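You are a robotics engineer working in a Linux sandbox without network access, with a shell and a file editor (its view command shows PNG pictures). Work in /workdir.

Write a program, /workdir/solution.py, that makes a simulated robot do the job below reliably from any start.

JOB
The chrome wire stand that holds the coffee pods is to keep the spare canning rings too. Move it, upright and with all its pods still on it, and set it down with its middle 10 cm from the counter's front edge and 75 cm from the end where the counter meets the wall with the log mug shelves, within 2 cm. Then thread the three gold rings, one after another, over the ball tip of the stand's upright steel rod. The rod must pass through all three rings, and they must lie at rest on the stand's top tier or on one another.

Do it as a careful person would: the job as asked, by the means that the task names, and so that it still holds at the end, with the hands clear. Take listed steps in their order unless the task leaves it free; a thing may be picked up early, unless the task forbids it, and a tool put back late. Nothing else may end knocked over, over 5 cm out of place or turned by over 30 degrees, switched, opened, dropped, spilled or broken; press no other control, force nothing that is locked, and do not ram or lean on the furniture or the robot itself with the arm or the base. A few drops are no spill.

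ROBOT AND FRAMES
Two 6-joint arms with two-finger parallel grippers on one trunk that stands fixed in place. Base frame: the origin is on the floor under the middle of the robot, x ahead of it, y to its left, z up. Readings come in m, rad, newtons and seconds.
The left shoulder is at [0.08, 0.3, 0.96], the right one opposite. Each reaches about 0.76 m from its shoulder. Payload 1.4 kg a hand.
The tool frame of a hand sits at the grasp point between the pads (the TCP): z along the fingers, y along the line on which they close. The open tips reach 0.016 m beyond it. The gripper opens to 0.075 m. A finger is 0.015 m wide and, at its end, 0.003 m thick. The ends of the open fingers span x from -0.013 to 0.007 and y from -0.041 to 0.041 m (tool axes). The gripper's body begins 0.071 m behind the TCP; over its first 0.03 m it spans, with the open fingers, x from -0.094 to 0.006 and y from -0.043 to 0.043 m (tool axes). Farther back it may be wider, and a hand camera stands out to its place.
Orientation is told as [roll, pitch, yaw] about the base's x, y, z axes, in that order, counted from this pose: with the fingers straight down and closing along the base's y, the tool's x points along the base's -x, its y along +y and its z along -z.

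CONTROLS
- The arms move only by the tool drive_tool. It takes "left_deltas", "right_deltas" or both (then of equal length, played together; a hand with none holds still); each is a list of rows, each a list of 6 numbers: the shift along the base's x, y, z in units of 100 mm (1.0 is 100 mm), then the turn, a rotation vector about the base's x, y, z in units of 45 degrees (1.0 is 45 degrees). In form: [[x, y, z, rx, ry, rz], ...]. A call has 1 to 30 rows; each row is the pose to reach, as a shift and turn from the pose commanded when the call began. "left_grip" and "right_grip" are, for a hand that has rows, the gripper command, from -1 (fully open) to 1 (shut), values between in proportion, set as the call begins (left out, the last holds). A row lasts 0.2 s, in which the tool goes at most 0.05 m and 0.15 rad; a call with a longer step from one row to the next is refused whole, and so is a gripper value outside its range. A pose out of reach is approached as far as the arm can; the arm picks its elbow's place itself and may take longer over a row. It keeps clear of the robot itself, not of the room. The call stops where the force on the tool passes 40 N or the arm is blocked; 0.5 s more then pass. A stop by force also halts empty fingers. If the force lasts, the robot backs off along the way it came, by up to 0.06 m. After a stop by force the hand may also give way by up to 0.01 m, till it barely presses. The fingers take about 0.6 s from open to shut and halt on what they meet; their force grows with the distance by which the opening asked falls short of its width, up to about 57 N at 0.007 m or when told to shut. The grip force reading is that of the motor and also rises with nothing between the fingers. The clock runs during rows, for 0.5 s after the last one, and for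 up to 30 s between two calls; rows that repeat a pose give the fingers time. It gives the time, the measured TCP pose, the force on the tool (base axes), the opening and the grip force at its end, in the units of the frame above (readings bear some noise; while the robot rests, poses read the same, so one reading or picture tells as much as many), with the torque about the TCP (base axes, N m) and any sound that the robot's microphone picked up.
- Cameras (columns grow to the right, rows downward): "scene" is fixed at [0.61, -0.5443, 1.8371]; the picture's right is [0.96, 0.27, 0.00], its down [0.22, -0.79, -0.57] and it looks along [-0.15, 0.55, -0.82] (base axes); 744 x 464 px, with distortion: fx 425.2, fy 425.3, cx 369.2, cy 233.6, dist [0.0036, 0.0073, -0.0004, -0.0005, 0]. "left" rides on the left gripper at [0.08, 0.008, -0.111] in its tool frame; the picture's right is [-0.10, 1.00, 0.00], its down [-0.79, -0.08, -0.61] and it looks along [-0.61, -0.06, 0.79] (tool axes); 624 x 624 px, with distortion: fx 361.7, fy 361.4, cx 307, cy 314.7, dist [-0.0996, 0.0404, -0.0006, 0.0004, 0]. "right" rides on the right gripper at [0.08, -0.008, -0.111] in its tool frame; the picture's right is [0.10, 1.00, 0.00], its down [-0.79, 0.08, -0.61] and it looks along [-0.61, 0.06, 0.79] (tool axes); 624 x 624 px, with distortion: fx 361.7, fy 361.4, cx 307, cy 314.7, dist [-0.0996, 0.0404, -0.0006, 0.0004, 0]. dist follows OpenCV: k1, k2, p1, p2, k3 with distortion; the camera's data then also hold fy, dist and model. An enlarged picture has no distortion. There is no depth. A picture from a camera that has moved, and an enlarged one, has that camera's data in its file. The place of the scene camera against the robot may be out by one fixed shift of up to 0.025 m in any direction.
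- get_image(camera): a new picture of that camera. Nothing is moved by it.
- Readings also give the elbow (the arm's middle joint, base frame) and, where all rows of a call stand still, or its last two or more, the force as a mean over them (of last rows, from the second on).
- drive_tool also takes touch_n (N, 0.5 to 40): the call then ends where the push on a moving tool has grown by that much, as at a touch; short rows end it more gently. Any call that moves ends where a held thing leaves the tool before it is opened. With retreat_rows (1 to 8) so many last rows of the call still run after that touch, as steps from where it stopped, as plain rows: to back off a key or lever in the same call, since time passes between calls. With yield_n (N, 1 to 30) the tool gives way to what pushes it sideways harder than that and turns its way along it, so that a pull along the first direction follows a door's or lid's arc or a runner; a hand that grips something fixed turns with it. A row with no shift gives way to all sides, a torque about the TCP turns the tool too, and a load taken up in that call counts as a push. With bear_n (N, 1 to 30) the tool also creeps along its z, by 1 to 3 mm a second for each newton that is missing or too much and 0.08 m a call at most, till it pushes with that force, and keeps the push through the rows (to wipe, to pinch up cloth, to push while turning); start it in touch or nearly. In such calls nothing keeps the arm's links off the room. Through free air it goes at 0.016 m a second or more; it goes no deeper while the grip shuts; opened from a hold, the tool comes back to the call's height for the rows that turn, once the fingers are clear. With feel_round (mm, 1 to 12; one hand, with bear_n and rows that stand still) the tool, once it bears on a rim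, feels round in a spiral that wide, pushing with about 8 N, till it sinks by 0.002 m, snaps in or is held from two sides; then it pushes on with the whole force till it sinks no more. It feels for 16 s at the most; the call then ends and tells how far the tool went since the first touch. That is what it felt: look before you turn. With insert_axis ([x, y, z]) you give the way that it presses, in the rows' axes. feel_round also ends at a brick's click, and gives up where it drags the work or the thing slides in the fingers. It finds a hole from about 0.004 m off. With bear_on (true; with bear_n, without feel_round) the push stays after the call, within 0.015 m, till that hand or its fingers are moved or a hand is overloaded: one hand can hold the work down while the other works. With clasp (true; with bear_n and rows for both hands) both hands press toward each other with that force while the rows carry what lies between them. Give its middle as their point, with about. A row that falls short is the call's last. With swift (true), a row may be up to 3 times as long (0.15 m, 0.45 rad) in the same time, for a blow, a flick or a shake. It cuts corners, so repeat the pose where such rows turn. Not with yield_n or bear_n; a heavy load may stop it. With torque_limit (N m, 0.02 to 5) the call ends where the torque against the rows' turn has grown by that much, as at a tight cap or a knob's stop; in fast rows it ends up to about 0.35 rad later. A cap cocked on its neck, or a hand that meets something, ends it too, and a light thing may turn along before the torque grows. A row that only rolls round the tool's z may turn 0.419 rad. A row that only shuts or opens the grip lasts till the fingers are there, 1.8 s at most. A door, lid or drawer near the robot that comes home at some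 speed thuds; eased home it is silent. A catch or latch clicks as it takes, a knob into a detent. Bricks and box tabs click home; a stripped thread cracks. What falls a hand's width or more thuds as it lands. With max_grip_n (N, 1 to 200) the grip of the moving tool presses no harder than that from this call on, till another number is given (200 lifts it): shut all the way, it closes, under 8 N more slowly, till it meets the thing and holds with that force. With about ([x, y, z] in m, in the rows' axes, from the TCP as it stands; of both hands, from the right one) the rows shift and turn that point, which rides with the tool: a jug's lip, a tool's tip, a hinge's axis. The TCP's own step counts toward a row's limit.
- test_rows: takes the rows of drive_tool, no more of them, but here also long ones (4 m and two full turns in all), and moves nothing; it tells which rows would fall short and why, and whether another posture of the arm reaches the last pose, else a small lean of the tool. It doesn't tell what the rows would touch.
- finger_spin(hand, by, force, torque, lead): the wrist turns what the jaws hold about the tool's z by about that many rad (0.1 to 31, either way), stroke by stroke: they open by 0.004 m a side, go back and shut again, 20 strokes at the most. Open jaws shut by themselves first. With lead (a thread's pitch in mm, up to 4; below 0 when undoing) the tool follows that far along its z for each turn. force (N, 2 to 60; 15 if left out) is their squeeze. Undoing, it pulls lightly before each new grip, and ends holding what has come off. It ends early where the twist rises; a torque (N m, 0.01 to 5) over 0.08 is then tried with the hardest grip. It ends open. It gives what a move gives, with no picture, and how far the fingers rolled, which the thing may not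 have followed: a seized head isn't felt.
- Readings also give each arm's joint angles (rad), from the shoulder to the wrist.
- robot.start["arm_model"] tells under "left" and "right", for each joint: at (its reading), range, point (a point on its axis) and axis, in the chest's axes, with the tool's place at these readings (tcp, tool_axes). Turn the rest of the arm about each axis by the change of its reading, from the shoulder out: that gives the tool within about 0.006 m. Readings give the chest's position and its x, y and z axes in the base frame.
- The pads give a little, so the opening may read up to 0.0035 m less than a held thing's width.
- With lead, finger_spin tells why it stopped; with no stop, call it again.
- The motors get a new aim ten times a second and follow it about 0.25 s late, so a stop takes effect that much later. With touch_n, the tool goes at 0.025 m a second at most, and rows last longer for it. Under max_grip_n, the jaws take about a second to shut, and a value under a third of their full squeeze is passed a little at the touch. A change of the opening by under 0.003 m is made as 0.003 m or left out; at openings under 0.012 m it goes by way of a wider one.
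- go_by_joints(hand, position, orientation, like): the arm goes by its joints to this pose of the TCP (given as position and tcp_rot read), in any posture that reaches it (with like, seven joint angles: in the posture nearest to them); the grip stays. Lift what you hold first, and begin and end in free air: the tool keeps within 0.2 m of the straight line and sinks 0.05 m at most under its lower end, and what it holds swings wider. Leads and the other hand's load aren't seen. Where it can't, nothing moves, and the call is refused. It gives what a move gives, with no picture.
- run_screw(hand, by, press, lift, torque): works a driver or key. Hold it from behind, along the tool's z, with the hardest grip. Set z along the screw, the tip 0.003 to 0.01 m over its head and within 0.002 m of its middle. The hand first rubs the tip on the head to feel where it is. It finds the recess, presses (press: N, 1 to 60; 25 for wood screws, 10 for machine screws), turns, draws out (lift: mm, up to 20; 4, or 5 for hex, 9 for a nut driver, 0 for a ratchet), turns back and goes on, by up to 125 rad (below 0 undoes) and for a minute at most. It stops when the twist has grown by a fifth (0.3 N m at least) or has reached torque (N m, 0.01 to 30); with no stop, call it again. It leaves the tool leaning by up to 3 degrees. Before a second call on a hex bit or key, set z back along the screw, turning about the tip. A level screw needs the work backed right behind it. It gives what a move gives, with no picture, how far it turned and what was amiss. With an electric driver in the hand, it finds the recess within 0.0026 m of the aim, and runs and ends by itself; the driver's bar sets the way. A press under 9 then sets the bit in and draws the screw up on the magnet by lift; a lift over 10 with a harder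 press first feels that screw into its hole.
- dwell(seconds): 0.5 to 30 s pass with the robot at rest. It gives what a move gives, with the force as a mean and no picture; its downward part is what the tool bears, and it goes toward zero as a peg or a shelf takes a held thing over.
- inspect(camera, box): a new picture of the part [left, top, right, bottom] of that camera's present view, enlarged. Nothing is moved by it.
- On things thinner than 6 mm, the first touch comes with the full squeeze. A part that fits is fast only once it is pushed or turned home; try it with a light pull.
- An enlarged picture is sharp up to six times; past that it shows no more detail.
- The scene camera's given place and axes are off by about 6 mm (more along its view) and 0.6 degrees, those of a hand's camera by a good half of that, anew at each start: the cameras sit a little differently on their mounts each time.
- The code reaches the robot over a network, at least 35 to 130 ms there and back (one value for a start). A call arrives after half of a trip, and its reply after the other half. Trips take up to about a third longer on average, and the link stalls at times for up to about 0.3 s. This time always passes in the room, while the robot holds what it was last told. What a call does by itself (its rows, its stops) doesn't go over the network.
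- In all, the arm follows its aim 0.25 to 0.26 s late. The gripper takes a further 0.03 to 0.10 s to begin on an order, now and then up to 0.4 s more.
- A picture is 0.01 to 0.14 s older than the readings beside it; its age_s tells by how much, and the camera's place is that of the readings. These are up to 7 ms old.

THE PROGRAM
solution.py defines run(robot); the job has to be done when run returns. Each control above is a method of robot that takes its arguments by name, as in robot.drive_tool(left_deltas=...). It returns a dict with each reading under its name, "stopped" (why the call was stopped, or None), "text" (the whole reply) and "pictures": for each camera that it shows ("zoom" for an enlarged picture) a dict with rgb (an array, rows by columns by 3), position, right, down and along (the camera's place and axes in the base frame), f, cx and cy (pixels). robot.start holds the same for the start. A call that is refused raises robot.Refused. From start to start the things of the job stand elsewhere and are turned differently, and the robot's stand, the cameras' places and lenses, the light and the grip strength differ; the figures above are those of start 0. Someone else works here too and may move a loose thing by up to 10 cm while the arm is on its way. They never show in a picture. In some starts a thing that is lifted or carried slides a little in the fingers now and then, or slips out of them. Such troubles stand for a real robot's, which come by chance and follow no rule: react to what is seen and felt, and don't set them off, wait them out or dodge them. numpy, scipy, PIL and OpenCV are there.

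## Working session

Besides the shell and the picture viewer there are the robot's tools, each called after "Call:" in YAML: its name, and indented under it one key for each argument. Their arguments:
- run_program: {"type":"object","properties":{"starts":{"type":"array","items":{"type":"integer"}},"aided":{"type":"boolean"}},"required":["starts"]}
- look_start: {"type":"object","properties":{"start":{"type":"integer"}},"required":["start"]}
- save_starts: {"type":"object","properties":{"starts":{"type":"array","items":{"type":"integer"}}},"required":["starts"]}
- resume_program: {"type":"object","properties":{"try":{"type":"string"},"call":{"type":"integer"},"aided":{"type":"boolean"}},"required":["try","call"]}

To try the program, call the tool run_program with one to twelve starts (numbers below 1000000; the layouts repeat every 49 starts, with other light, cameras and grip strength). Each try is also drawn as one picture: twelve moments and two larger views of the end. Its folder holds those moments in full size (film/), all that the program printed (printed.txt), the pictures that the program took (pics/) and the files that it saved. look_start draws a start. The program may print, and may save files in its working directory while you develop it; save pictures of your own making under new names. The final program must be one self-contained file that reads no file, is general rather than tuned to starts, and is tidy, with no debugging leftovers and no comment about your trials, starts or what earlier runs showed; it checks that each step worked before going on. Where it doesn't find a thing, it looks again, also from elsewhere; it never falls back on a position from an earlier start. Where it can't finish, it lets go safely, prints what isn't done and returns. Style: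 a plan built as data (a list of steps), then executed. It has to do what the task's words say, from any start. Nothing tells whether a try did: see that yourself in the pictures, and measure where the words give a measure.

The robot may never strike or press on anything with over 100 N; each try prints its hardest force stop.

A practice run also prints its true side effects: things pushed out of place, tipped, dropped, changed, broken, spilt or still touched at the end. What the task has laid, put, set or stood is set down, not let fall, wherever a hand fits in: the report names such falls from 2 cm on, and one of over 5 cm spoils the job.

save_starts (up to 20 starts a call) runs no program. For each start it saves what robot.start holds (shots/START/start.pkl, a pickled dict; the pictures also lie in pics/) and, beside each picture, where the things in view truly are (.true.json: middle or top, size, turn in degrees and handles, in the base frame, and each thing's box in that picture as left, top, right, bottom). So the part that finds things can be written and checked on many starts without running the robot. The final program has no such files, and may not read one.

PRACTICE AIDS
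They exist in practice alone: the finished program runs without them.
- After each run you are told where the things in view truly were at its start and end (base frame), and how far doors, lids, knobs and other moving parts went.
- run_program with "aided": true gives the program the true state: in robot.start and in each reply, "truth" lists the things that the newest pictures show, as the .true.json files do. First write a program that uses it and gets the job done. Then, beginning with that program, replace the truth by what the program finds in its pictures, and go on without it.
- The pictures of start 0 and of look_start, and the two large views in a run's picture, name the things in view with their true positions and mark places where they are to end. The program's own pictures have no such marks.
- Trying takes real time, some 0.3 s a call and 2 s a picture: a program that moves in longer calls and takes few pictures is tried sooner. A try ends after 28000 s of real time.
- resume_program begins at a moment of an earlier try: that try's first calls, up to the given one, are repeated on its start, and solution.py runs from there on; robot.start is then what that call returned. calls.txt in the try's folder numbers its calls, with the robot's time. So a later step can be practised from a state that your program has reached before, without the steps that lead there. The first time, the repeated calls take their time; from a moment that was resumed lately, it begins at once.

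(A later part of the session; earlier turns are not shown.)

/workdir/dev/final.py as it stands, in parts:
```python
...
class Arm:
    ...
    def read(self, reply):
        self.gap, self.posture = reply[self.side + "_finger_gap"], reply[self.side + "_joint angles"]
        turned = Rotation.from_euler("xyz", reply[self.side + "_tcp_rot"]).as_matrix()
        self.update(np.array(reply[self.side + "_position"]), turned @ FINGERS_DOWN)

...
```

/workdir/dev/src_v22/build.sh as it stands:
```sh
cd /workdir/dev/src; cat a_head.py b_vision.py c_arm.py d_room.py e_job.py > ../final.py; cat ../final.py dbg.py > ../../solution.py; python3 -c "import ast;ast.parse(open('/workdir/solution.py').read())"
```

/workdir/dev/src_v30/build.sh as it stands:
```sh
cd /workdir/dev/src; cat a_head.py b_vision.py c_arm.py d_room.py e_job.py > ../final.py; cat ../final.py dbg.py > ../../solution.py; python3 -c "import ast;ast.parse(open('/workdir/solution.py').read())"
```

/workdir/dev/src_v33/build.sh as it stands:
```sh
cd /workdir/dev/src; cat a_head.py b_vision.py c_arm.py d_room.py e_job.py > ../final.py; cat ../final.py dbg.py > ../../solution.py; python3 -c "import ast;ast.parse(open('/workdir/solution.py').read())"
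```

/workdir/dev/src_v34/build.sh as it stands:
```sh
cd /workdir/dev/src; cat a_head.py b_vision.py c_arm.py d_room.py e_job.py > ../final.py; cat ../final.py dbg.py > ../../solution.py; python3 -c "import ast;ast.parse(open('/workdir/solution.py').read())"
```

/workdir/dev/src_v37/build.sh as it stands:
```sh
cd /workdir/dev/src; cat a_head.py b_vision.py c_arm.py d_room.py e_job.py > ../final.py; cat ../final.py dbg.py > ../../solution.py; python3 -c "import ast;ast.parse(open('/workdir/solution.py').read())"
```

```bash
cd /workdir; sed -n 420,860p dev/final.py
```

```text
HAND_SPHERES = np.array(
    [[x, y, -0.086, 0.028] for x in (-0.018, -0.07) for y in (-0.026, 0.026)]
    + [[-0.044, 0, -0.125, 0.034], [-0.044, 0, -0.166, 0.036], [-0.095, 0, -0.166, 0.044],
       [-0.044, 0, -0.205, 0.036], [0.08, 0, -0.113, 0.014], [0.035, 0, -0.117, 0.01]])
FINGER_SPHERES = np.array([[-0.003, 0.001, 0.006, 0.009], [-0.009, 0.004, -0.02, 0.014],
                           [-0.008, 0.011, -0.056, 0.018], [-0.044, 0.011, -0.052, 0.018],
                           [-0.08, 0.011, -0.06, 0.018]])
NO_SPHERES = np.zeros((0, 4))

# Where a point that rides with the hand is to be, how the hand is to lean there,
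# and how much further it may tilt up in order to reach.
Spot = namedtuple("Spot", "point tilt yaw leeway", defaults=[50])


def hand_axes(tilt, yaw):
    return Rotation.from_euler("xyz", [0, -tilt, yaw], degrees=True).as_matrix() @ FINGERS_DOWN


def moved(spot, shift):
    return spot._replace(point=spot.point + shift)


def between(a, b, count):
    """So many evenly spaced spots from just after a up to b."""
    return [Spot(*(u + share * (v - u) for u, v in zip(a, b))) for share in np.arange(1, count + 1) / count]


class Arm:
    """Kinematics of one arm, and moves that allow for its friction and sag.

    The readings come from the motors; skew and shift tell how the hand truly lies against them.
    """

    def __init__(self, robot, side):
        self.robot, self.side = robot, side
        model = robot.start["arm_model"][side]
        chest = np.array(robot.start["chest position"])
        joints = [i for i, (low, high) in enumerate(model["range"]) if high > low]
        self.model_q = np.array(model["at"])[joints]
        self.limits = (np.array(model["range"])[joints] + [0.05, -0.05]).T
        self.limits[0, ELBOW] = ELBOW_STRAIGHT + LEAST_BEND
        self.pivots = np.array(model["point"])[joints] + chest
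        self.hinges = unit(np.array(model["axis"])[joints])
        self.model_tcp = np.array(model["tcp"]) + chest
        self.model_axes = Rotation.from_matrix(np.transpose(model["tool_axes"])).as_matrix()
        self.q = self.model_q
        self.read(robot.start)
        self.aim = (self.tcp, self.axes)
        self.load, self.skew, self.shift = 0.0, LEVEL, ZERO
        self.camera = Camera(robot, side, self)

    def update(self, tcp, axes):
        self.tcp, self.axes = tcp, axes
        self.q, _ = self.solve(tcp, axes, self.q)

    def read(self, reply):
        self.gap, self.posture = reply[self.side + "_finger_gap"], reply[self.side + "_joint angles"]
        turned = Rotation.from_euler("xyz", reply[self.side + "_tcp_rot"]).as_matrix()
        self.update(np.array(reply[self.side + "_position"]), turned @ FINGERS_DOWN)

    def command(self, tcp, axes):
        """Command a nearby pose outright. False if the robot stopped on the way."""
        turned = Rotation.from_matrix(axes @ FINGERS_DOWN.T).as_euler("xyz")
        reply = self.robot.go_by_joints(hand=self.side, position=tcp.tolist(), orientation=turned.tolist(),
                                        like=list(self.posture))
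        self.read(reply)
        self.aim = (self.tcp, self.axes) if reply["stopped"] else (tcp, axes)
        return not reply["stopped"]

    def anchor(self):
        """Command the present pose, so that the rows count from a pose that is known."""
        self.command(self.tcp, self.axes)
        self.load = 0.0

    @property
    def base(self):
        return self.pivots[0] + self.shift

    @property
    def home(self):
        return Spot(at_height(self.base + [0.2, 0, 0], 0.93), 15, 0)

    @property
    def is_home(self):
        return np.linalg.norm(self.spot().point - self.home.point) < 0.04

    @property
    def ready(self):
        return Spot(at_height(self.base + [0.24, 0, 0], 1.02), 25, 0)

    @property
    def true_axes(self):
        return self.axes @ self.skew

    def spot(self, rider=ZERO):
        """Where the hand is now; rider is the point meant, in the tool frame."""
        axes = self.true_axes
        tilt, yaw = np.degrees(np.arctan2([-axes[2, 0], -axes[0, 1]], [-axes[2, 2], axes[1, 1]]))
        return Spot(self.tcp + self.shift + axes @ rider, tilt, yaw)

    def into_hand(self, thing):
        """A sighting in the tool frame."""
        return thing._replace(place=(thing.place - self.spot().point) @ self.true_axes,
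                              axes=self.true_axes.T @ thing.axes)

    def out_of_hand(self, thing):
        return thing._replace(place=self.spot(thing.place).point, axes=self.true_axes @ thing.axes)

    def align(self, seen_up, true_up):
        """Put the skew right, given that a direction which seemed to be seen_up is true_up."""
        self.skew = self.axes.T @ turn(np.cross(seen_up, true_up)) @ self.true_axes

    def bearing(self, point):
        return float(np.degrees(np.arctan2(point[1] - self.base[1], point[0] - self.base[0])))

    def forward(self, q):
        """TCP, tool axes, joint places and Jacobian at the joint angles q."""
        rotation, shift, places, hinges = LEVEL, ZERO, [], []
        steps = turn(self.hinges * (q - self.model_q)[:, None])
        for pivot, hinge, step in zip(self.pivots, self.hinges, steps):
            places.append(rotation @ pivot + shift)
            hinges.append(rotation @ hinge)
            rotation = rotation @ step
            shift = places[-1] - rotation @ pivot
        tcp = rotation @ self.model_tcp + shift
        jacobian = np.hstack([np.cross(hinges, tcp - places), hinges]).T
        return tcp, rotation @ self.model_axes, np.array(places), jacobian

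    def solve(self, tcp, axes, q):
        """Joint angles near q for a pose, and whether the arm reaches it with some room to spare."""
        for _ in range(12):
            now, now_axes, _, jacobian = self.forward(q)
            miss = np.r_[tcp - now, rotvec_of(axes @ now_axes.T)]
            if np.abs(miss).max() < 1e-4:
                return q, bool(np.all(q > self.limits[0]) and np.all(q < self.limits[1]))
            step = np.linalg.solve(jacobian.T @ jacobian + 1e-7 * np.eye(6), jacobian.T @ miss)
            q = q + step / max(1.0, np.abs(step).max() / 0.5)
            q[ELBOW] = max(q[ELBOW], ELBOW_STRAIGHT + 0.03)
        return q, False

    def reach(self, spot, rider, q):
        """Joint angles for a spot, tilting the hand up just as far as needed, or None."""
        def tilted(tilt):
            axes = hand_axes(tilt, spot.yaw)
            return self.solve(spot.point - self.shift - axes @ rider, axes @ self.skew.T, q)

        for tilt in np.arange(spot.tilt, min(spot.tilt + spot.leeway, 105) + 0.1, 2.0):
            found, reached = tilted(tilt)
            if reached:
                break
        else:
            return None
        for less in (1, 0.5, 0.25, 0.125) if tilt > spot.tilt else ():
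            nearer, reached = tilted(tilt - less)
            if reached:
                tilt, found = tilt - less, nearer
        return found

    def route(self, spots, rider=ZERO, stride=0.03):
        """Joint angles along straight lines from the first spot through the others, or None."""
        path, q = [], self.q
        for a, b in zip(spots, spots[1:]):
            swing = np.hypot(b.tilt - a.tilt, b.yaw - a.yaw)
            count = int(max(np.linalg.norm(b.point - a.point) / stride, swing / (180 * stride))) + 1
            for spot in between(a, b, count):
                q = self.reach(spot, rider, q)
                if q is None:
                    return None
                path.append(q)
        return path

    def spheres(self, path, gap, cargo):
        """For each pose of a path, spheres that cover the hand, its fingers, its cargo and the forearm."""
        finger = FINGER_SPHERES + [0, gap / 2, 0, 0]
        hand = np.vstack([HAND_SPHERES, finger, finger * [1, -1, 1, 1], cargo])
        cover = []
        for q in path:
            tcp, axes, places, _ = self.forward(q)
            forearm = np.c_[np.linspace(places[2], places[3], 6), np.full(6, 0.045)]
            cover.append(np.vstack([np.c_[tcp + hand[:, :3] @ (axes @ self.skew).T, hand[:, 3]], forearm]))
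        return np.array(cover) + np.r_[self.shift, 0]

    def give(self, q):
        """How far each joint gives way to each newton that hangs from the hand."""
        return self.forward(q)[3][2] / JOINT_STIFFNESS

    def weigh(self, height, rider):
        """The load that would explain by how much a point that rides with the hand misses a height."""
        sag_per_newton = self.give(self.q) @ self.forward(self.q)[3][2]
        return self.load + 0.7 * (height - self.spot(rider).point[2]) / sag_per_newton

    def play(self, aims, **options):
        """Command a list of poses. False if the robot stopped on the way."""
        for first in range(0, len(aims), 30):
            part = aims[first:first + 30]
            rows = [np.r_[(tcp - self.aim[0]) / 0.1, rotvec_of(axes @ self.aim[1].T) / (np.pi / 4)]
                    for tcp, axes in part]
            reply = self.robot.drive_tool(**{self.side + "_deltas": np.array(rows).tolist()}, **options)
            self.read(reply)
            self.aim = part[-1]
            if reply["stopped"] or "out of reach" in reply["text"]:
                return False
        return True

    def follow(self, path, load, extra=0.0):
        """Drive along a path of joint angles while the load changes over to the one given.

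        drive_tool takes an arm that sags under a load for a blocked one, so a load goes in short steps by the joints.
        """
        path = np.array([self.q, *path])
        paces = np.abs(np.diff(np.log(path[:, ELBOW] - ELBOW_STRAIGHT))) / BEND_PACE
        path = [q for a, b, pace in zip(path, path[1:], paces) for q in np.linspace(a, b, 2 + int(pace))[1:]]
        aims, before, way = [self.aim], self.q, np.zeros(6)
        longest, widest = LOADED_STEP if load else ROW_STEP
        for q, weight in zip(path, np.linspace(self.load, load, len(path) + 1)[1:]):
            way, before = np.clip(way + (q - before) / 0.003, -1, 1), q
            tcp, axes = self.forward(q + JOINT_LAG * way + weight * self.give(q) + extra)[:2]
            last_tcp, last_axes = aims[-1]
            shift, swing = tcp - last_tcp, rotvec_of(axes @ last_axes.T)
            count = int(max(np.linalg.norm(shift) / longest, np.linalg.norm(swing) / widest)) + 1
            aims += [(last_tcp + share * shift, turn(share * swing) @ last_axes)
                     for share in np.arange(1, count + 1) / count]
        self.load = load
        arrived = all(self.command(*aim) for aim in aims[1:]) if load else self.play(aims[1:] + aims[-1:])
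        if not arrived:
            self.anchor()
        return arrived

    def try_go(self, *spots, rider=ZERO, stride=0.03, within=None, load=None):
        """Move through the spots; with within, correct until that near the last one. False if stopped."""
        load = self.load if load is None else load
        path = self.route([self.spot(rider), *spots], rider, stride)
        if path is None:
            raise Trouble(f"the {self.side} hand cannot reach {np.round(spots[-1].point, 2)}")
        if not self.follow(path, load):
            return False
        extra, last_miss = 0.0, 0.0
        for _ in range(2 if within else 0):
            if np.linalg.norm(self.spot(rider).point - spots[-1].point) < within:
                break
            miss = np.clip(path[-1] - self.q, -0.03, 0.03)
            extra = np.where(miss * last_miss < 0, 0.0, extra + 0.4 * miss)
            last_miss = miss
            if not self.follow(path[-1:], load, extra):
                return False
        return True

    def go(self, *spots, **options):
        if not self.try_go(*spots, **options):
            raise Trouble(f"the {self.side} arm was stopped on its way")

    def set_gap(self, gap):
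        if not self.play([self.aim] * 3, **{self.side + "_grip": 1 - 2 * gap / FULL_GAP}):
            self.anchor()


# ---------------------------------------------------------------------------- room

# Boxes of fixed furniture: from and to which depth behind the counter's front edge,
# distance from the wall and height over the counter.
FIXTURES = np.array([
    [[-0.2, -1, -1], [1, 0.02, 2]],           # wall and trim
    [[-1, -1, -1], [-0.08, 0.1, 2]],          # curtain
    [[0, -1, 0.36], [1, 0.14, 2]],            # mug shelves
    [[-0.02, 0.09, 0.33], [0.04, 0.15, 2]],   # their post
    [[0.31, 0.18, 0], [1, 0.42, 0.4]],        # coffee machine
])
MARGIN, LEAST_MARGIN = 0.025, 0.004


def outside(excess):
    """Signed distance from a box or can, given by how much a point exceeds each of its extents."""
    return np.linalg.norm(np.maximum(excess, 0), axis=-1) + np.minimum(excess.max(-1), 0)


def ring_of_spheres(radius, z, size):
    return np.c_[circle(radius, z, 16)[:, :3], np.full(16, size)]


def as_cargo(spheres, held):
    """Spheres that cover a thing, in the tool frame of the hand that holds it."""
    return np.c_[held.place + spheres[:, :3] @ held.axes.T, spheres[:, 3]]


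RING_SPHERES = ring_of_spheres(RING_RADIUS - 0.007, 0, 0.008)
STAND_SPHERES = np.vstack([ring_of_spheres(BASE_RADIUS - 0.004, z, 0.005) for z in (0.005, *HOOP_HEIGHTS)])


class Room:
    """What has been seen of the counter and the things on it."""

    def __init__(self):
        self.corner, self.axes, self.corner_score = None, LEVEL, 0.0
        self.stand, self.canister, self.rings = None, None, []
        self.threaded, self.top_ring = 0, ZERO   # how many rings are on the rod, and the top one's place on the stand

    def on_counter(self, depth, from_wall):
        return self.corner + self.axes @ [depth, from_wall, 0]

    def measures(self, points):
        """Depth behind the front edge, distance from the wall and height over the counter."""
        return (points - self.corner) @ self.axes

    @property
    def goal(self):
        """Midway between the places that the slab's face and the drawer handles give as the front edge."""
        return self.on_counter(FROM_EDGE - HANDLES_PROUD / 2, FROM_WALL)

    def clearance(self, spheres, without=None):
        """For each pose, how far its spheres keep from all but the thing named. Fingers may touch the counter."""
        points = spheres[..., :3]
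        local = self.measures(points)
        gaps = [outside(np.maximum(low - local, local - high)) for low, high in FIXTURES]
        over_counter = outside(np.stack([-local[..., 0], local[..., 2]], -1))
        gaps.append(np.where(np.arange(spheres.shape[1]) < len(HAND_SPHERES), over_counter, np.inf))
        cans = [(self.stand, BASE_RADIUS, TIER_HEIGHT), (self.stand, BALL_RADIUS, BALL_HEIGHT + BALL_RADIUS),
                (self.canister, CANISTER_RADIUS, CANISTER_HEIGHT),
                *((ring, RING_RADIUS, RING_HEIGHT / 2) for ring in self.rings)]
        for thing, radius, height in cans:
            if thing is not None and thing is not without:
                x, y, z = np.moveaxis(points - thing.place, -1, 0)
                gaps.append(outside(np.stack([np.hypot(x, y) - radius, z - height], -1)))
        return (np.min(gaps, axis=0) - spheres[..., 3]).min(-1)

    def risk(self, arm, spots, gap, without=None, held=None, cover=NO_SPHERES):
        """0 for a way with room to spare, more for a tight one, infinite if it is blocked or out of reach."""
        path = arm.route(spots, held.place if held else ZERO)
        if path is None:
            return np.inf
        room = self.clearance(arm.spheres(path, gap, as_cargo(cover, held) if held else cover), without)
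        if room.min() < min(LEAST_MARGIN, room[0] - 0.003):
            return np.inf
        tight = np.maximum(1 - room / MARGIN, 0) ** 2
        return float(tight.max() + tight.mean())


def safest(options, risk, good_enough=0.05):
    """The option of least risk, the earlier ones being preferred, and its risk; None if all are barred."""
    best, least = None, np.inf
    for number, option in enumerate(options):
        if least < good_enough + 0.01 * number:
            break
        value = risk(option) + 0.01 * number
        if value < least:
            best, least = option, value
    return best, least


# ---------------------------------------------------------------------------- grasps

GRIP_HEIGHTS = (0.197, 0.204, BALL_HEIGHT, BALL_HEIGHT)   # on the stand, by the number of rings on its rod
STAND_LIFT, STAND_WEIGHT = 0.030, 4.8
RING_GAP, RING_TILT, RING_LIFT = 0.04, 45, 0.032
OVER_BALL = BALL_HEIGHT + BALL_RADIUS + 0.034
ON_ROD = 0.034   # a ring whose middle is nearer to the rod than this lies round it
STAND_MATCH, TIP_MATCH, RING_MATCH, HELD_MATCH = 0.34, 0.4, 0.48, 0.38

StandGrasp = namedtuple("StandGrasp", "arm tilt yaw height", defaults=[GRIP_HEIGHTS[0]])
RingGrasp = namedtuple("RingGrasp", "arm side yaw")   # side: +1 pinches the ring's left wall, -1 its right one
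Attempt = namedtuple("Attempt", "grasp place")


def at_rod(stand, grasp, back):
    """The level hand, this far short of its grip on the rod. From afar it looks down on the stand."""
    grip = stand.place + grasp.height * stand.axes[:, 2] - back * heading(grasp.yaw)
    return Spot(grip, 45, grasp.yaw) if back > 0.15 else Spot(grip, grasp.tilt, grasp.yaw, 2)


def at_wall_of(ring, grasp, above):
    """The hand this far above the pinch on a ring's wall, where the fingertips all but touch the counter."""
    shift = grasp.side * 0.0335 * heading(grasp.yaw + 90) - 0.008 * heading(grasp.yaw) + (0.0065 + above) * UP
    return Spot(ring.place + shift, RING_TILT, grasp.yaw, 8 + 100 * above)


def way_to_ring(ring, grasp):
    hover = at_wall_of(ring, grasp, 0.04)
    gate = Spot(hover.point + 0.05 * UP - 0.12 * heading(grasp.yaw), 35, grasp.yaw)
    return [grasp.arm.ready, gate, hover]


def in_hand_at(spot, thing):
    """How a thing would lie in a hand that takes it at a spot."""
    axes = hand_axes(spot.tilt, spot.yaw)
    return thing._replace(place=(thing.place - spot.point) @ axes, axes=axes.T @ thing.axes)


def upright(place):
    return Sighting(place, LEVEL, 1.0)


def lean_of(thing, against=upright(ZERO)):
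    return float(np.degrees(np.arccos(min(thing.axes[:, 2] @ against.axes[:, 2], 1.0))))


def is_clear_ring(view, seen):
    return seen.score > RING_MATCH and ring_evidence(view, seen.place[None])[0] > 0.57


def is_pinched(held):
    """Whether a ring, given in the tool frame, has its wall between the fingertips."""
    x, y, z = held.place @ held.axes
    return np.hypot(np.hypot(x, y) - RING_RADIUS + RING_WALL / 2, z) < 0.017


def rested(thing, eye, z, middle):
    """A thing seen from afar, slid along the line of sight to the height z if it seems to stand flat there."""
    if lean_of(thing) > 4 or abs(thing.place[2] - z) > 0.012:
        return thing
    sight = thing.place + middle * UP - eye
    return thing._replace(place=thing.place + sight * (z - thing.place[2]) / sight[2], axes=LEVEL)


# ---------------------------------------------------------------------------- job

class Job:
    """The actions of the plan and their checks."""

    def __init__(self, robot):
        self.left, self.right = self.arms = Arm(robot, "left"), Arm(robot, "right")
        self.scene = Camera(robot, "scene")
        self.room = Room()
        self.drawn_back = self.levelled = self.lined_up = self.surveyed = self.stack_seen = False
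        self.usual_shift = ZERO   # between the arms' readings and the scene camera
        self.held = {}   # arm: the thing in its hand, in the tool frame
        self.pods = 0    # the most that have shown on the stand since it was last set down
        self.aimed_at = ZERO   # where the stand was last to be set down
        self.attempts = []   # the grasps tried since a thing was last brought to its place, and where

    # Finding things.

    def search(self, find):
        """Let find use the scene camera, then the hands' cameras from several places, until it succeeds."""
        if find(self.scene):
            return True
        for arm in self.arms:
            inward = -35 * np.sign(arm.base[1])
            lookouts = [Spot(at_height(arm.base + 0.25 * heading(yaw), 1.12), 20, yaw) for yaw in (inward, 0)]
            arm.go(arm.ready)
            found = any(arm.try_go(spot) and (find(self.scene) or find(arm.camera)) for spot in lookouts)
            arm.go(arm.ready, arm.home)
            if found:
```

```bash
cd /workdir; sed -n 860,1200p dev/final.py
```

```text
            if found:
                return True
        return False

    def see_stand(self, camera):
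        """The stand as a camera sees it: near its last place, or else anywhere along the counter."""
        areas = [(np.array([0.65, y, COUNTER_Z]), 0.2) for y in (0.45, 0.15, -0.15, -0.45)]
        lean = 0.06 if camera.arm else 0.02
        if self.room.stand:
            areas.insert(0, (self.room.stand.place, 0.05))
        for middle, spread in areas:
            view = camera.look(middle + 0.125 * UP, spread + 0.1)
            seen = locate(view, stand_outline, middle, np.array([spread, spread, 0.02]), lean)
            if seen.score < STAND_MATCH:
                seen = locate(view, stand_outline, middle, np.array([spread, spread, 0.02]), 0.2)
            if seen.score > 0.8 * STAND_MATCH and spread > 0.1:
                view = camera.look(seen.place + 0.125 * UP, 0.15)
                seen = locate(view, stand_outline, seen.place, np.full(3, 0.015), 0.03, seen.axes)
            if seen.score > STAND_MATCH:
                return seen, view
        return None, None

    def see_rings(self, camera, whole):
        found = []
        for place in ring_candidates(whole):
            view = camera.look(place, 0.07)
            seen = locate(view, ring_outline, place, np.array([0.025, 0.025, 0.025]), 0.06 if camera.arm else 0.02)
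            if is_clear_ring(view, seen) and all(apart(seen.place, other.place) > 0.04 for other in found):
                found.append(seen)
            if len(found) == RING_COUNT:
                break
        return found

    def find_stand(self):
        def find(camera):
            seen, view = self.see_stand(camera)
            if seen:
                self.room.stand = rested(seen, view.eye, COUNTER_Z, 0.125)
                self.pods = max(self.pods, count_pods(view, seen))
            return seen is not None

        if not self.search(find):
            raise Trouble("the stand is nowhere to be seen")
        return self.room.stand

    def look_at_pods(self):
        def find(camera):
            seen, view = self.see_stand(camera)
            self.pods = max(self.pods, count_pods(view, seen) if seen else 0)
            return self.pods >= POD_COUNT

        self.search(find)

    def stand_has_moved(self):
        """Whether the scene camera shows the stand away from its last place; the new place is noted."""
        last = self.room.stand.place
        view = self.scene.look(last + 0.125 * UP, 0.23)
        if match(view, stand_outline, last) > STAND_MATCH:
            return False
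        seen = locate(view, stand_outline, last, np.array([0.12, 0.12, 0.01]), 0.02)
        if seen.score < STAND_MATCH or apart(seen.place, last) < 0.015:
            return False
        self.room.stand = rested(seen, view.eye, COUNTER_Z, 0.125)
        return True

    def survey(self):
        """Look anew where the stand, the canister and the loose rings are."""
        room = self.room
        room.rings = []

        def find(camera):
            whole = camera.look()
            if camera is self.scene:
                seen = locate(whole, canister_outline, np.array([0.7, 0.05, COUNTER_Z]), np.array([0.2, 0.25, 0.005]))
                room.canister = seen if seen.score > 0.55 else room.canister
            for seen in self.see_rings(camera, whole):
                ring = rested(seen, whole.eye, COUNTER_Z + RING_HEIGHT / 2, 0)
                if all(apart(ring.place, other.place) > 0.05 for other in room.rings):
                    room.rings.append(ring)
            return len(room.rings) + room.threaded >= RING_COUNT

        self.find_stand()
        self.search(find)
        self.stack_seen &= len(room.rings) + room.threaded == RING_COUNT
        self.surveyed = True

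    def level_scene_camera(self):
        """Tell the counter's plane by the seeming sizes of the things on it."""
        stand, _ = self.see_stand(self.scene)
        things = [(ring, COUNTER_Z + RING_HEIGHT / 2) for ring in self.see_rings(self.scene, self.scene.look())]
        things += [(stand, COUNTER_Z)] * (2 if stand else 0)
        if not things:
            raise Trouble("the scene camera shows neither the stand nor a ring")
        self.scene.level(*zip(*things))
        self.room.stand, self.levelled = stand, True

    def see_corner(self, camera):
        """Measure where the front edge meets the wall, and keep the best measurement. A hand's is only a rough one."""
        whole = camera.look()
        edge = find_front_edge(self.scene.look() if camera.arm else whole) or find_front_edge(whole)
        if edge is None:
            return False
        along = unit(edge[0] - edge[1])
        near = edge[1] - 0.1 * along
        view = camera.look(near + 0.13 * np.cross(UP, along), 0.2)
        corner, score = find_wall(view, counter_colour(whole), near, along)
        score *= 0.05 if camera.arm else 1
        if score > self.room.corner_score:
            self.room.corner, self.room.corner_score = corner, score
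            self.room.axes = np.c_[np.cross(UP, along), along, UP]
        return self.knows_corner()

    def find_corner(self):
        self.search(self.see_corner)

    def knows_corner(self):
        return self.room.corner is not None

    def sight(self, arm, outline, thing, size, spread, lean):
        """A thing at rest as a hand sees it. Its known height and lean tell how the hand truly lies."""
        is_ring = outline is ring_outline
        middle = thing.place if is_ring else thing.place + 0.125 * UP
        view = arm.camera.look(middle, size + spread)
        spreads = np.array([spread, spread, min(0.7 * spread, 0.03)])
        for widen in (1, 1.6):
            seen = locate(view, outline, thing.place, widen * spreads, widen * lean, thing.axes)
            if is_clear_ring(view, seen) if is_ring else seen.score > STAND_MATCH:
                break
        else:
            raise Trouble(f"the {arm.side} hand does not see the thing where it was")
        if lean_of(seen, thing) > 14.5 or abs(seen.place - thing.place)[2] > max(spread, 0.05):
            raise Trouble(f"the thing before the {arm.side} hand does not lie as it did")
        seen_in_hand = arm.into_hand(seen)
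        arm.align(seen.axes[:, 2], thing.axes[:, 2])
        arm.shift = arm.shift + (thing.place - arm.out_of_hand(seen_in_hand).place) * UP
        return thing._replace(place=arm.out_of_hand(seen_in_hand).place, score=seen.score)

    def orient(self, arm, size, spread, lean):
        """Let a hand tell from the stand how it lies against the room."""
        seen = self.sight(arm, stand_outline, self.room.stand, size, spread, lean)
        arm.shift = arm.shift + self.room.stand.place - seen.place

    def orient_by_ball(self, arm):
        """The same from close over the stand. The ball mirrors its surroundings, so only its direction counts."""
        foot = self.room.stand.place
        view = arm.camera.look(foot + (BALL_HEIGHT - 0.015) * UP, 0.05)
        seen = locate(view, tip_outline, foot, np.array([0.024, 0.022, 0.018]))
        expected, found = (place + BALL_HEIGHT * UP - view.eye for place in (foot, seen.place))
        miss = expected - unit(found) * np.linalg.norm(expected)
        if seen.score < TIP_MATCH or np.linalg.norm(miss) > 0.028:
            raise Trouble("the ball is not where it was")
        arm.shift = arm.shift + miss

    def line_up(self):
        """Bring the arms into line with the scene camera, by a hand's look at the stand."""
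        stand = self.find_stand()
        arm = min(self.arms, key=lambda arm: apart(arm.base, stand.place))
        arm.go(arm.ready, at_rod(stand, StandGrasp(arm, 45, arm.bearing(stand.place) + 15), 0.22))
        by_hand = self.sight(arm, stand_outline, stand, 0.13, 0.08, 0.1)
        by_scene, view = self.see_stand(self.scene)
        self.room.stand = rested(by_scene, view.eye, COUNTER_Z, 0.125) if by_scene else stand
        if apart(self.room.stand.place, by_hand.place) > 0.06:
            raise Trouble("the cameras disagree on where the stand is")
        self.left.shift = self.right.shift = self.usual_shift = arm.shift + self.room.stand.place - by_hand.place
        self.lined_up = True
        self.withdraw(arm)

    # Getting out of the way.

    def draw_back(self):
        for arm in self.arms:
            now = arm.spot()
            arm.go(now._replace(point=np.array([min(now.point[0], 0.35), now.point[1], 0.97])), arm.home)
            arm.anchor()
        self.drawn_back = self.hands_clear()

    def hands_clear(self):
        return not self.held and all(arm.is_home for arm in self.arms)

    def withdraw(self, arm):
        """Take an empty hand home, backwards or over whatever is in the way."""
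        now = arm.spot()
        if arm.is_home:
            return
        back = -np.clip(apart(now.point, arm.base) - 0.3, 0, 0.14) * heading(now.yaw)
        rises = (0, 0.03, 0.1, 0.2) if arm.gap > 0.06 else (0.035, 0.1, 0.2)   # half-open fingers may be astride a ring
        ways = [[moved(now, rise * UP), moved(now, rise * UP + back), arm.ready, arm.home] for rise in rises]
        way = self.knows_corner() and safest(ways, lambda way: self.room.risk(arm, [now, *way], arm.gap))[0]
        arm.go(*(way or ways[0]), load=0)
        arm.anchor()

    def let_go(self):
        """Set down whatever a hand still holds, take both hands home, and forget how they seemed to lie."""
        for arm in self.arms:
            outline, held = self.held.get(arm, (None, None))
            if outline is stand_outline and arm.gap > 0.002:
                self.lower_stand(arm, held, at_height(arm.spot(held.place).point, COUNTER_Z))
                self.release_stand(arm)
            elif self.lined_up and not arm.is_home:
                self.stand_has_moved()
                if outline is ring_outline and arm.gap > 0.002:
                    self.put_ring_aside(arm, held)
            self.held.pop(arm, None)
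            self.withdraw(arm)
            arm.skew, arm.shift = LEVEL, self.usual_shift
        self.stack_seen = False

    def failures(self, grasp, thing):
        """Added risk for a hand, and more for a grasp, that has already failed on a thing where it is now."""
        return sum(0.3 + 0.6 * (tried[:2] == grasp[:2] and abs(tried.yaw - grasp.yaw) < 6)
                   for tried, place in self.attempts if tried.arm is grasp.arm and apart(place, thing.place) < 0.02)

    # Moving the stand.

    def way_with_stand(self, grasp, held, target, lean=1):
        """The safest way for the stand's foot, just over the counter, and its risk. It may lean so far to get there."""
        room, arm, start = self.room, grasp.arm, self.room.stand.place
        (depth, here), (_, there) = room.measures(start)[:2], room.measures(target)[:2]
        lead = np.clip(there - here, -0.2, 0.2) / 2

        def way(lane, first):
            places = [room.on_counter(lane, here + first), room.on_counter(lane, there - lead), target]
            return [Spot(at_height(place, COUNTER_Z + STAND_LIFT), grasp.tilt, arm.bearing(place) + 5, lean + 2)
                    for place in places]

        lifted = Spot(at_height(start, COUNTER_Z + STAND_LIFT), grasp.tilt, grasp.yaw, lean + 2)
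        ways = [way(lane, first) for lane in (0.085, 0.06, 0.13) for first in (lead, lead / 3)]
        if arm.reach(ways[0][-1]._replace(leeway=lean), held.place, arm.q) is None:
            return None, np.inf
        return safest(ways, lambda way: room.risk(arm, [lifted, *way], 0.008, room.stand, held, STAND_SPHERES), 0.6)

    def stand_targets(self):
        """The goal, and then free places on the way from which the other hand can take the stand on."""
        room = self.room
        stages = [room.on_counter(depth, FROM_WALL - short)
                  for depth in (0.09, 0.13, 0.065) for short in (0.05, 0.035, 0.08, 0.12, 0.16, 0.2, 0.25, 0.3, 0.02)]
        return [room.goal, *(place for place in stages
                             if self.is_free(place, BASE_RADIUS) and apart(place, room.stand.place) > 0.03)]

    def plan_stand(self):
        """The safest grasp that takes the stand to the best target that can be reached, or None."""
        room, stand = self.room, self.room.stand
        arms = sorted(self.arms, key=lambda arm: apart(arm.base, stand.place))
        grasps = [StandGrasp(arm, tilt, arm.bearing(stand.place) + swing, GRIP_HEIGHTS[room.threaded])
                  for arm in arms for tilt in (85, 90) for swing in (10, 20, 0, 30, -10)]

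        @cache
        def pick_risk(grasp):
            way = [grasp.arm.ready, *(at_rod(stand, grasp, back) for back in (0.2, 0.12, 0))]
            return self.failures(grasp, stand) + room.risk(grasp.arm, way, FULL_GAP, stand)

        def risk(grasp, target):
            if pick_risk(grasp) == np.inf:
                return np.inf
            held = in_hand_at(at_rod(stand, grasp, 0), stand)
            return pick_risk(grasp) + self.way_with_stand(grasp, held, target)[1]

        plans = (safest(grasps, lambda grasp: risk(grasp, target), 0.7)[0] for target in self.stand_targets())
        return next((grasp for grasp in plans if grasp), None)

    def take_stand(self, grasp):
        """Close in on the rod, looking at each stage, and shut the fingers on it."""
        arm, room = grasp.arm, self.room
        tolerance = 0.06 if self.failures(grasp, room.stand) else 0.04
        self.attempts.append(Attempt(grasp, room.stand.place))
        arm.set_gap(FULL_GAP)
        arm.go(arm.ready, at_rod(room.stand, grasp, 0.2))
        for back in (0.12, 0.06, 0, 0, 0):
            before, spread = room.stand, 0.04 if back > 0.05 else 0.025
            room.stand = self.sight(arm, stand_outline, before, 0.13, spread, 3 * spread)
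            if apart(room.stand.place, before.place) > (tolerance if back > 0.05 else spread):
                raise Trouble("the stand has been moved")
            spot = at_rod(room.stand, grasp, back)
            if np.linalg.norm(spot.point - arm.spot().point) < 0.004:
                break
            arm.go(spot, stride=0.03 if back else 0.015, within=0.01 if back else 0.003)
        held = arm.into_hand(room.stand)
        arm.set_gap(0)
        if not 0.004 < arm.gap < (0.012 if grasp.height < BALL_HEIGHT else 0.026):
            arm.set_gap(FULL_GAP)
            raise Trouble("the fingers did not close on the rod")
        held = held._replace(place=held.place - [0, (held.place + grasp.height * held.axes[:, 2])[1], 0])
        self.held[arm] = (stand_outline, held)
        return held

    def see_held_stand(self, arm):
        """Check that the stand still hangs in the hand, and tell how. The hand's skew takes up its lean."""
        held = self.held[arm][1]
        if arm.gap < 0.004:
            raise Trouble("the stand has slipped out of the fingers")
        guess = arm.out_of_hand(held)
        for camera in (self.scene, arm.camera):
            view = camera.look(guess.place + 0.125 * UP, 0.17)
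            for lean in (0.04, 0.2):
                seen = locate(view, stand_outline, guess.place, np.full(3, 0.02 + 0.1 * lean), lean, guess.axes)
                if seen.score > STAND_MATCH:
                    arm.align(guess.axes[:, 2], seen.axes[:, 2])
                    self.held[arm] = (stand_outline, arm.into_hand(seen))
                    return self.held[arm][1]
        raise Trouble("the stand is not to be seen in the hand")

    def lower_stand(self, arm, held, place):
        """Bring the stand's foot to the counter, then let the counter take its weight."""
        for height, stride, load in ((0.003, 0.01, arm.load), (-0.005, 0.0015, 0)):
            spot = arm.spot(held.place)._replace(point=place + height * UP)
            arm.try_go(spot, rider=held.place, stride=stride, load=load)

    def release_stand(self, arm):
        foot = arm.spot(self.held[arm][1].place).point
        if foot[2] > COUNTER_Z + 0.012:
            raise Trouble("the stand does not come down on the counter")
        arm.set_gap(FULL_GAP)
        del self.held[arm]
        self.room.stand, self.pods = upright(at_height(foot, COUNTER_Z)), 0

    def carry_stand(self, grasp, spots):
        """Lift the stand and carry it through the spots, looking every so often whether it has slid or leans."""
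        arm = grasp.arm
        foot, height = self.held[arm][1].place, COUNTER_Z + STAND_LIFT
        now = arm.spot(foot)
        lifted = now._replace(point=at_height(now.point, height))
        arm.go(lifted, rider=foot, stride=0.008, load=STAND_WEIGHT)
        for _ in range(2):
            if arm.gap > 0.004 and arm.spot(foot).point[2] < height - STAND_LIFT / 2:
                arm.go(lifted, rider=foot, load=arm.weigh(height, foot))
        legs = zip([lifted._replace(tilt=grasp.tilt), *spots], spots)
        for spot in (spot for a, b in legs for spot in between(a, b, 1 + int(apart(a.point, b.point) / 0.13))):
            if apart(arm.spot(foot).point, spot.point) > 0.02:
                load = arm.weigh(height, foot)
                foot = self.see_held_stand(arm).place
                now = arm.spot(foot)
                level = Spot(at_height(now.point, height), spot.tilt, now.yaw)
                arm.go(level, spot._replace(leeway=10), rider=foot, stride=0.028, load=load)

    def place_stand(self, grasp, target):
        """Set the held stand down on the target, lifting it again if it lands askew."""
        arm = grasp.arm
        over = Spot(target + 0.8 * STAND_LIFT * UP, grasp.tilt, arm.spot().yaw, 10)
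        for tries_left in (2, 1, 0):
            for _ in range(3):
                held = self.see_held_stand(arm)
```

```bash
cd /workdir; sed -n 1200,1522p dev/final.py
```

```text
                held = self.see_held_stand(arm)
                if np.linalg.norm((arm.out_of_hand(held).place - over.point) * [1, 1, 0.3]) < 0.005:
                    break
                arm.go(over, rider=held.place, stride=0.015)
            load = arm.load
            self.lower_stand(arm, held, target)
            landed = arm.out_of_hand(self.see_held_stand(arm))
            if not tries_left or apart(landed.place, target) < 0.007 and landed.place[2] < COUNTER_Z + 0.008:
                break
            arm.go(over, rider=self.held[arm][1].place, stride=0.006, load=load)
        self.release_stand(arm)

    def is_free(self, place, radius, without=None):
        others = [(ring, RING_RADIUS) for ring in self.room.rings] + [(self.room.canister, CANISTER_RADIUS)]
        return all(apart(place, thing.place) > radius + size + 0.008
                   for thing, size in others if thing is not None and thing is not without)

    def move_stand(self):
        room = self.room
        self.surveyed = False
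        nearest = min(room.rings, key=lambda ring: apart(ring.place, room.goal), default=None)
        in_the_way = nearest and apart(nearest.place, room.goal) < BASE_RADIUS + RING_RADIUS + 0.006
        grasp = None if in_the_way else self.plan_stand()
        if grasp is None and nearest:
            return self.shift_ring(nearest)
        if grasp is None:
            raise Trouble("there is no clear way for the stand")
        arm = grasp.arm
        near_miss = max(apart(room.stand.place, room.goal), apart(self.aimed_at, room.goal)) < 0.02
        allowance = 0.7 * near_miss * (self.aimed_at - room.stand.place)
        held = self.take_stand(grasp)
        ways = (self.way_with_stand(grasp, held, target, lean)[0] for lean in (1, 5) for target in self.stand_targets())
        way = next((way for way in ways if way), None)
        if way is None:
            raise Trouble("there is no clear way for the stand")
        skew = arm.skew
        try:
            self.carry_stand(grasp, way)
            self.aimed_at = at_height(way[-1].point + allowance, COUNTER_Z)
            self.place_stand(grasp, self.aimed_at)
        finally:
            arm.skew = skew
        self.attempts.clear()
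        self.withdraw(arm)
        self.see_corner(self.scene)

    def stand_in_place(self):
        """Whether the stand is upright and near enough to its place, by either front edge."""
        stand = self.room.stand
        if stand is None or not self.knows_corner():
            return False
        deep, aside, _ = np.abs((stand.place - self.room.goal) @ self.room.axes)
        tolerance = 0.019 if self.stack_seen or self.room.threaded else 0.015
        return np.hypot(deep + HANDLES_PROUD / 2, aside) < tolerance and lean_of(stand) < 3

    # Taking and shifting rings.

    def ring_grasps(self, arm, ring):
        """Grasps in order of liking: square on, and by the wall that faces away from the stand."""
        away = 1 if arm.bearing(ring.place) > arm.bearing(self.room.stand.place) else -1
        return [RingGrasp(arm, side, arm.bearing(ring.place) + 3 * side + swing)
                for swing in (0, -12, 12, -24, 24, -36, 36, -48, 48) for side in (away, -away)]

    def pick_risk(self, ring, grasp):
        way = [*way_to_ring(ring, grasp), at_wall_of(ring, grasp, 0)]
        return self.failures(grasp, ring) + self.room.risk(grasp.arm, way, RING_GAP, ring)

    def way_to_rod(self, ring, grasp, held):
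        """The safest way for a lifted ring to above the ball, low for as long as can be, and its risk."""
        arm, stand = grasp.arm, self.room.stand.place
        bearing = arm.bearing(stand)
        lifted = Spot(ring.place + RING_LIFT * UP, RING_TILT, grasp.yaw)
        above = Spot(stand + OVER_BALL * UP, RING_TILT, bearing + 4 * grasp.side)
        flank = 1 if arm.bearing(ring.place) > bearing else -1
        beside = [stand + far * heading(bearing + flank * swing) for far in (0.16, 0.2) for swing in (75, 90)]
        rises = [Spot(at_height(place, lifted.point[2]), RING_TILT, arm.bearing(place) + 3 * grasp.side)
                 for place in beside]
        ways = [[rise, rise._replace(point=at_height(rise.point, above.point[2])), above] for rise in [*rises, lifted]]
        return safest(ways, lambda way: self.room.risk(arm, [lifted, *way], 0.005, ring, held, RING_SPHERES), 0.4)

    def plan_threading(self, ring):
        """The right hand's safest grasp for threading a ring, and its risk."""
        def risk(grasp):
            value = self.pick_risk(ring, grasp)
            if value < np.inf:
                value += self.way_to_rod(ring, grasp, in_hand_at(at_wall_of(ring, grasp, 0), ring))[1]
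            return value

        return safest(self.ring_grasps(self.right, ring), risk, 0.45)

    def way_with_ring(self, ring, grasp, held, place):
        """The safest way for a lifted ring down to a place on the counter, and its risk."""
        room, arm = self.room, grasp.arm
        lifted = Spot(ring.place + RING_LIFT * UP, RING_TILT, grasp.yaw)
        front = room.on_counter(0.07, room.measures((ring.place + place) / 2)[1])
        ways = []
        for swing in (0, -15, 15):
            down = Spot(place, RING_TILT, arm.bearing(place) + 3 * grasp.side + swing, 4)
            over = moved(down, RING_LIFT * UP)._replace(leeway=10)
            ways += [[over, down], [over._replace(point=at_height(front, over.point[2])), over, down]]
        return safest(ways, lambda way: room.risk(arm, [lifted, *way], RING_GAP, ring, held, RING_SPHERES), 0.5)

    def handy_places(self, ring):
        """Free places beside the goal from which the right hand can thread a ring, the nearest first."""
        room = self.room
        places = [room.on_counter(depth, FROM_WALL + aside) + RING_HEIGHT / 2 * UP
                  for aside in (-0.19, -0.23, -0.16, 0.19, 0.24) for depth in (0.08, 0.12, 0.06)]
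        return [place for place in places
                if self.is_free(place, RING_RADIUS + 0.02, ring) and apart(place, ring.place) > 0.03]

    def take_ring(self, ring, grasp):
        """Hover over the ring until it is seen to lie right, pinch its wall and lift it."""
        arm, room = grasp.arm, self.room
        tolerance = 0.045 if self.failures(grasp, ring) else 0.03
        self.attempts.append(Attempt(grasp, ring.place))
        arm.set_gap(RING_GAP)
        arm.go(*way_to_ring(ring, grasp))
        seen = ring
        for _ in range(4):
            seen = self.sight(arm, ring_outline, seen, 0.06, 0.03, 0.06)
            if apart(seen.place, ring.place) > tolerance:
                raise Trouble("the ring has been moved")
            hover = at_wall_of(seen, grasp, 0.025)
            if np.linalg.norm(hover.point - arm.spot().point) < 0.006:
                break
            arm.go(hover, stride=0.015, within=0.004)
        arm.go(at_wall_of(seen, grasp, 0), stride=0.007, within=0.004)
        held = arm.into_hand(seen)
        arm.set_gap(0)
        if not 0.002 < arm.gap < 0.014:
            arm.set_gap(RING_GAP)
            raise Trouble("the fingers did not close on the ring's wall")
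        self.held[arm] = (ring_outline, held._replace(place=held.place * [1, 0, 1] - [0, grasp.side * 0.0335, 0]))
        room.rings = [other for other in room.rings if other is not ring]
        arm.go(moved(arm.spot(), RING_LIFT * UP), stride=0.011)
        return self.see_held_ring(arm)

    def see_held_ring(self, arm):
        """Check that the ring is still in the hand, and tell how it lies there."""
        if arm.gap < 0.002:
            raise Trouble("the ring has slipped out of the fingers")
        guess = arm.out_of_hand(self.held[arm][1])
        view = arm.camera.look(guess.place, 0.07)
        seen = guess._replace(score=match(view, ring_outline, guess.place, guess.axes))
        for spread, lean in ((0.004, 0.06), (0.008, 0.25), (0.02, 0.3)):
            wider = locate(view, ring_outline, guess.place, np.full(3, spread), lean, guess.axes)
            if wider.score > seen.score + 0.08 and is_pinched(arm.into_hand(wider)):
                seen = wider
            if seen.score > 1.5 * HELD_MATCH:
                break
        if seen.score < HELD_MATCH:
            raise Trouble("the ring is not to be seen in the hand")
        self.held[arm] = (ring_outline, arm.into_hand(seen))
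        return self.held[arm][1]

    def lay_ring(self, arm, held, spot):
        """Lower the held ring until it lies at a spot, and lift the opened fingers off it."""
        pitch = np.degrees(np.arctan2(held.axes[2, 2], -held.axes[0, 2]))
        flat = spot._replace(tilt=np.clip(90 + pitch, 30, 50), leeway=20)
        arm.try_go(moved(flat, 0.012 * UP), moved(flat, -0.002 * UP), rider=held.place, stride=0.005)
        if arm.spot(held.place).point[2] > spot.point[2] + 0.016:
            raise Trouble("the ring does not come down")
        del self.held[arm]
        arm.set_gap(0.02)
        now = arm.spot()
        arm.go(moved(now, 0.025 * UP), moved(now, 0.04 * UP - 0.05 * heading(now.yaw)), stride=0.009)

    def put_ring_aside(self, arm, held):
        """Lay the held ring on a free place of the counter, or on the stack if it is on the rod."""
        room, now = self.room, arm.spot(held.place)
        if apart(now.point, room.stand.place) < RING_HOLE and now.point[2] < COUNTER_Z + BALL_HEIGHT:
            return self.lay_ring(arm, held, now._replace(point=self.next_seat()))
        below, taken_from = at_height(now.point, COUNTER_Z + RING_HEIGHT / 2), self.attempts[-1].place
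        places = [place for place in (below, *self.handy_places(upright(below)))
                  if room.measures(place)[0] > 0.05 and self.is_free(place, RING_RADIUS)]
        ways = [[Spot(at_height(place, z), RING_TILT, arm.bearing(place)) for z in (now.point[2], below[2] + 0.02)]
                for place in (*places, taken_from)]
        way = safest(ways, lambda way: room.risk(arm, [now, *way], 0.02, None, held, RING_SPHERES), 1.0)[0] or ways[-1]
        arm.go(*way, rider=held.place, stride=0.02)
        self.lay_ring(arm, held, moved(way[-1], -0.02 * UP))

    def shift_ring(self, ring):
        """Lay a ring where the right hand can thread it from."""
        room = self.room
        others, room.rings = room.rings, [other for other in room.rings if other is not ring]
        places = self.handy_places(ring)
        grasps = [grasp for arm in self.arms for grasp in self.ring_grasps(arm, ring)]
        best, _ = safest(places, lambda place: self.plan_threading(upright(place))[1], 0.6)
        room.rings = others
        for place in places if best is None else [best, *places]:
            def risk(grasp):
                value = self.pick_risk(ring, grasp)
                if value < np.inf:
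                    value += self.way_with_ring(ring, grasp, in_hand_at(at_wall_of(ring, grasp, 0), ring), place)[1]
                return value

            grasp, _ = safest(grasps, risk, 0.55)
            if grasp:
                break
        else:
            raise Trouble("neither hand has a clear way to a ring")
        arm = grasp.arm
        way, _ = self.way_with_ring(ring, grasp, in_hand_at(at_wall_of(ring, grasp, 0), ring), place)
        held = self.take_ring(ring, grasp)
        arm.go(*way[:-1], rider=held.place, stride=0.02)
        self.lay_ring(arm, self.see_held_ring(arm), way[-1])
        room.rings.append(upright(place))
        self.attempts.clear()
        self.withdraw(arm)

    # Threading.

    def next_seat(self):
        """Where the next ring's middle is to come to rest: on the tier, or squarely on the last ring."""
        room = self.room
        share = min(1.0, 0.008 / (apart(room.top_ring, ZERO) + 1e-9))
        return room.stand.place + at_height(share * room.top_ring, TIER_HEIGHT + (room.threaded + 0.5) * RING_HEIGHT)

    def see_top_ring(self, camera, seats, lean):
        """The clearest ring round the rod at about one of the seats, or None."""
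        view = camera.look(np.mean(seats, axis=0), 0.085)
        fits = [locate(view, ring_outline, seat, np.array([0.025, 0.025, 0.008]), lean) for seat in seats]
        fits = [seen for seen in fits if seen.score > RING_MATCH and apart(seen.place, self.room.stand.place) < ON_ROD]
        return max(fits, key=lambda seen: seen.score, default=None)

    def look_at_stack(self):
        """Count the rings round the rod by the height of the top one.

        The right hand looks first. A ring that lies aslant may be edge-on to it, and is left to the scene camera.
        """
        arm, room = self.right, self.room
        bearing = arm.bearing(room.stand.place)
        lookout = Spot(room.stand.place - 0.14 * heading(bearing) + 0.25 * UP, 42, bearing)
        arm.set_gap(FULL_GAP)
        arm.go(*([arm.ready] if arm.is_home else []), lookout)
        self.orient(arm, 0.12, 0.035, 0.1)
        seats = [room.stand.place + (TIER_HEIGHT + (below + 0.5) * RING_HEIGHT) * UP for below in range(RING_COUNT)]
        top = self.see_top_ring(arm.camera, seats, 0.15)
        count = 1 + int(np.argmin([abs(seat - top.place)[2] for seat in seats])) if top else 0
        self.withdraw(arm)
        if count + len(room.rings) < RING_COUNT:
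            aslant = self.see_top_ring(self.scene, seats[count:count + 1], 0.5)
            if aslant and aslant.place[2] > seats[count][2] - 0.012 and lean_of(aslant, top or upright(ZERO)) > 10:
                top, count = aslant, count + 1
        room.threaded, room.top_ring = count, top.place - room.stand.place if top else ZERO
        self.stack_seen = True

    def thread(self, ring, grasp):
        arm, room = grasp.arm, self.room
        way, _ = self.way_to_rod(ring, grasp, in_hand_at(at_wall_of(ring, grasp, 0), ring))
        held = self.take_ring(ring, grasp)
        arm.go(way[0], rider=held.place, stride=0.02)
        held = self.see_held_ring(arm)
        if self.stand_has_moved():
            raise Trouble("the stand has been moved")
        arm.go(*way[1:], rider=held.place, stride=0.025)
        above = way[-1]
        for _ in range(3):
            held = self.see_held_ring(arm)
            self.orient_by_ball(arm)
            if apart(arm.spot(held.place).point, above.point) < 0.006:
                break
            arm.go(above, rider=held.place, stride=0.012, within=0.003)
        else:
            raise Trouble("the ring will not stay over the ball")
        through = above._replace(point=at_height(above.point, self.next_seat()[2] + 0.02))
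        self.stack_seen = False
        arm.go(above, through, rider=held.place, stride=0.012)
        held = self.see_held_ring(arm)
        self.orient(arm, 0.2, 0.012, 0.03)
        now = arm.spot(held.place).point
        if apart(now, room.stand.place) > RING_HOLE or now[2] > through.point[2] + 0.02:
            raise Trouble("the ring has not gone down over the rod")
        self.lay_ring(arm, held, through._replace(point=self.next_seat()))
        self.attempts.clear()
        self.look_at_stack()

    def thread_next_ring(self):
        room = self.room
        self.surveyed = False
        if not room.rings:
            raise Trouble("no loose ring is to be seen")
        rings = sorted(room.rings, key=lambda ring: apart(ring.place, room.stand.place))
        for ring in rings:
            grasp, risk = self.plan_threading(ring)
            if risk < 1.2:
                return self.thread(ring, grasp)
        self.shift_ring(rings[0])


# ---------------------------------------------------------------------------- plan

Step = namedtuple("Step", "what action check tries")

PLAN = [
    Step("draw the hands back", Job.draw_back, lambda job: job.drawn_back, 2),
    Step("have the hands empty and clear", Job.let_go, Job.hands_clear, 25),
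    Step("level the scene camera", Job.level_scene_camera, lambda job: job.levelled, 2),
    Step("find where the counter's front edge meets the wall", Job.find_corner, Job.knows_corner, 2),
    Step("line the arms up with the scene camera", Job.line_up, lambda job: job.lined_up, 3),
    Step("see where the stand and the rings are", Job.survey, lambda job: job.surveyed, 30),
    Step("set the stand down at its new place", Job.move_stand, Job.stand_in_place, 8),
    Step("look at the rod from close by", Job.look_at_stack, lambda job: job.stack_seen, 25),
    *(Step(f"thread ring {number}", Job.thread_next_ring, lambda job, number=number: job.room.threaded >= number, 7)
      for number in range(1, RING_COUNT + 1)),
    Step("see all the pods on the stand", Job.look_at_pods, lambda job: job.pods >= POD_COUNT, 1),
]


def run(robot):
    """Always take the first step whose check does not hold, so that what has come undone is done again."""
    job, tries = Job(robot), Counter()
    while step := next((step for step in PLAN if not step.check(job)), None):
        tries[step] += 1
        if tries[step] > step.tries:
            print("Not done:", "; ".join(step.what for step in PLAN if not step.check(job)))
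            return
        try:
            step.action(job)
        except (Trouble, robot.Refused) as trouble:
            print(f"{step.what}: {trouble}")
            job.surveyed = False
    print("Done: the stand is at its new place with the three rings on its rod.")
```

```bash
cd /workdir; sh dev/build.sh; cp dev/final.py solution.py; python3 -c "import ast;ast.parse(open('solution.py').read())"; grep -n "truth\|open(\|pickle\|imwrite\|savez" solution.py; grep -c "" solution.py; grep -n "print(" solution.py
```

```text
1522
1515:            print("Not done:", "; ".join(step.what for step in PLAN if not step.check(job)))
1520:            print(f"{step.what}: {trouble}")
1522:    print("Done: the stand is at its new place with the three rings on its rod.")
```

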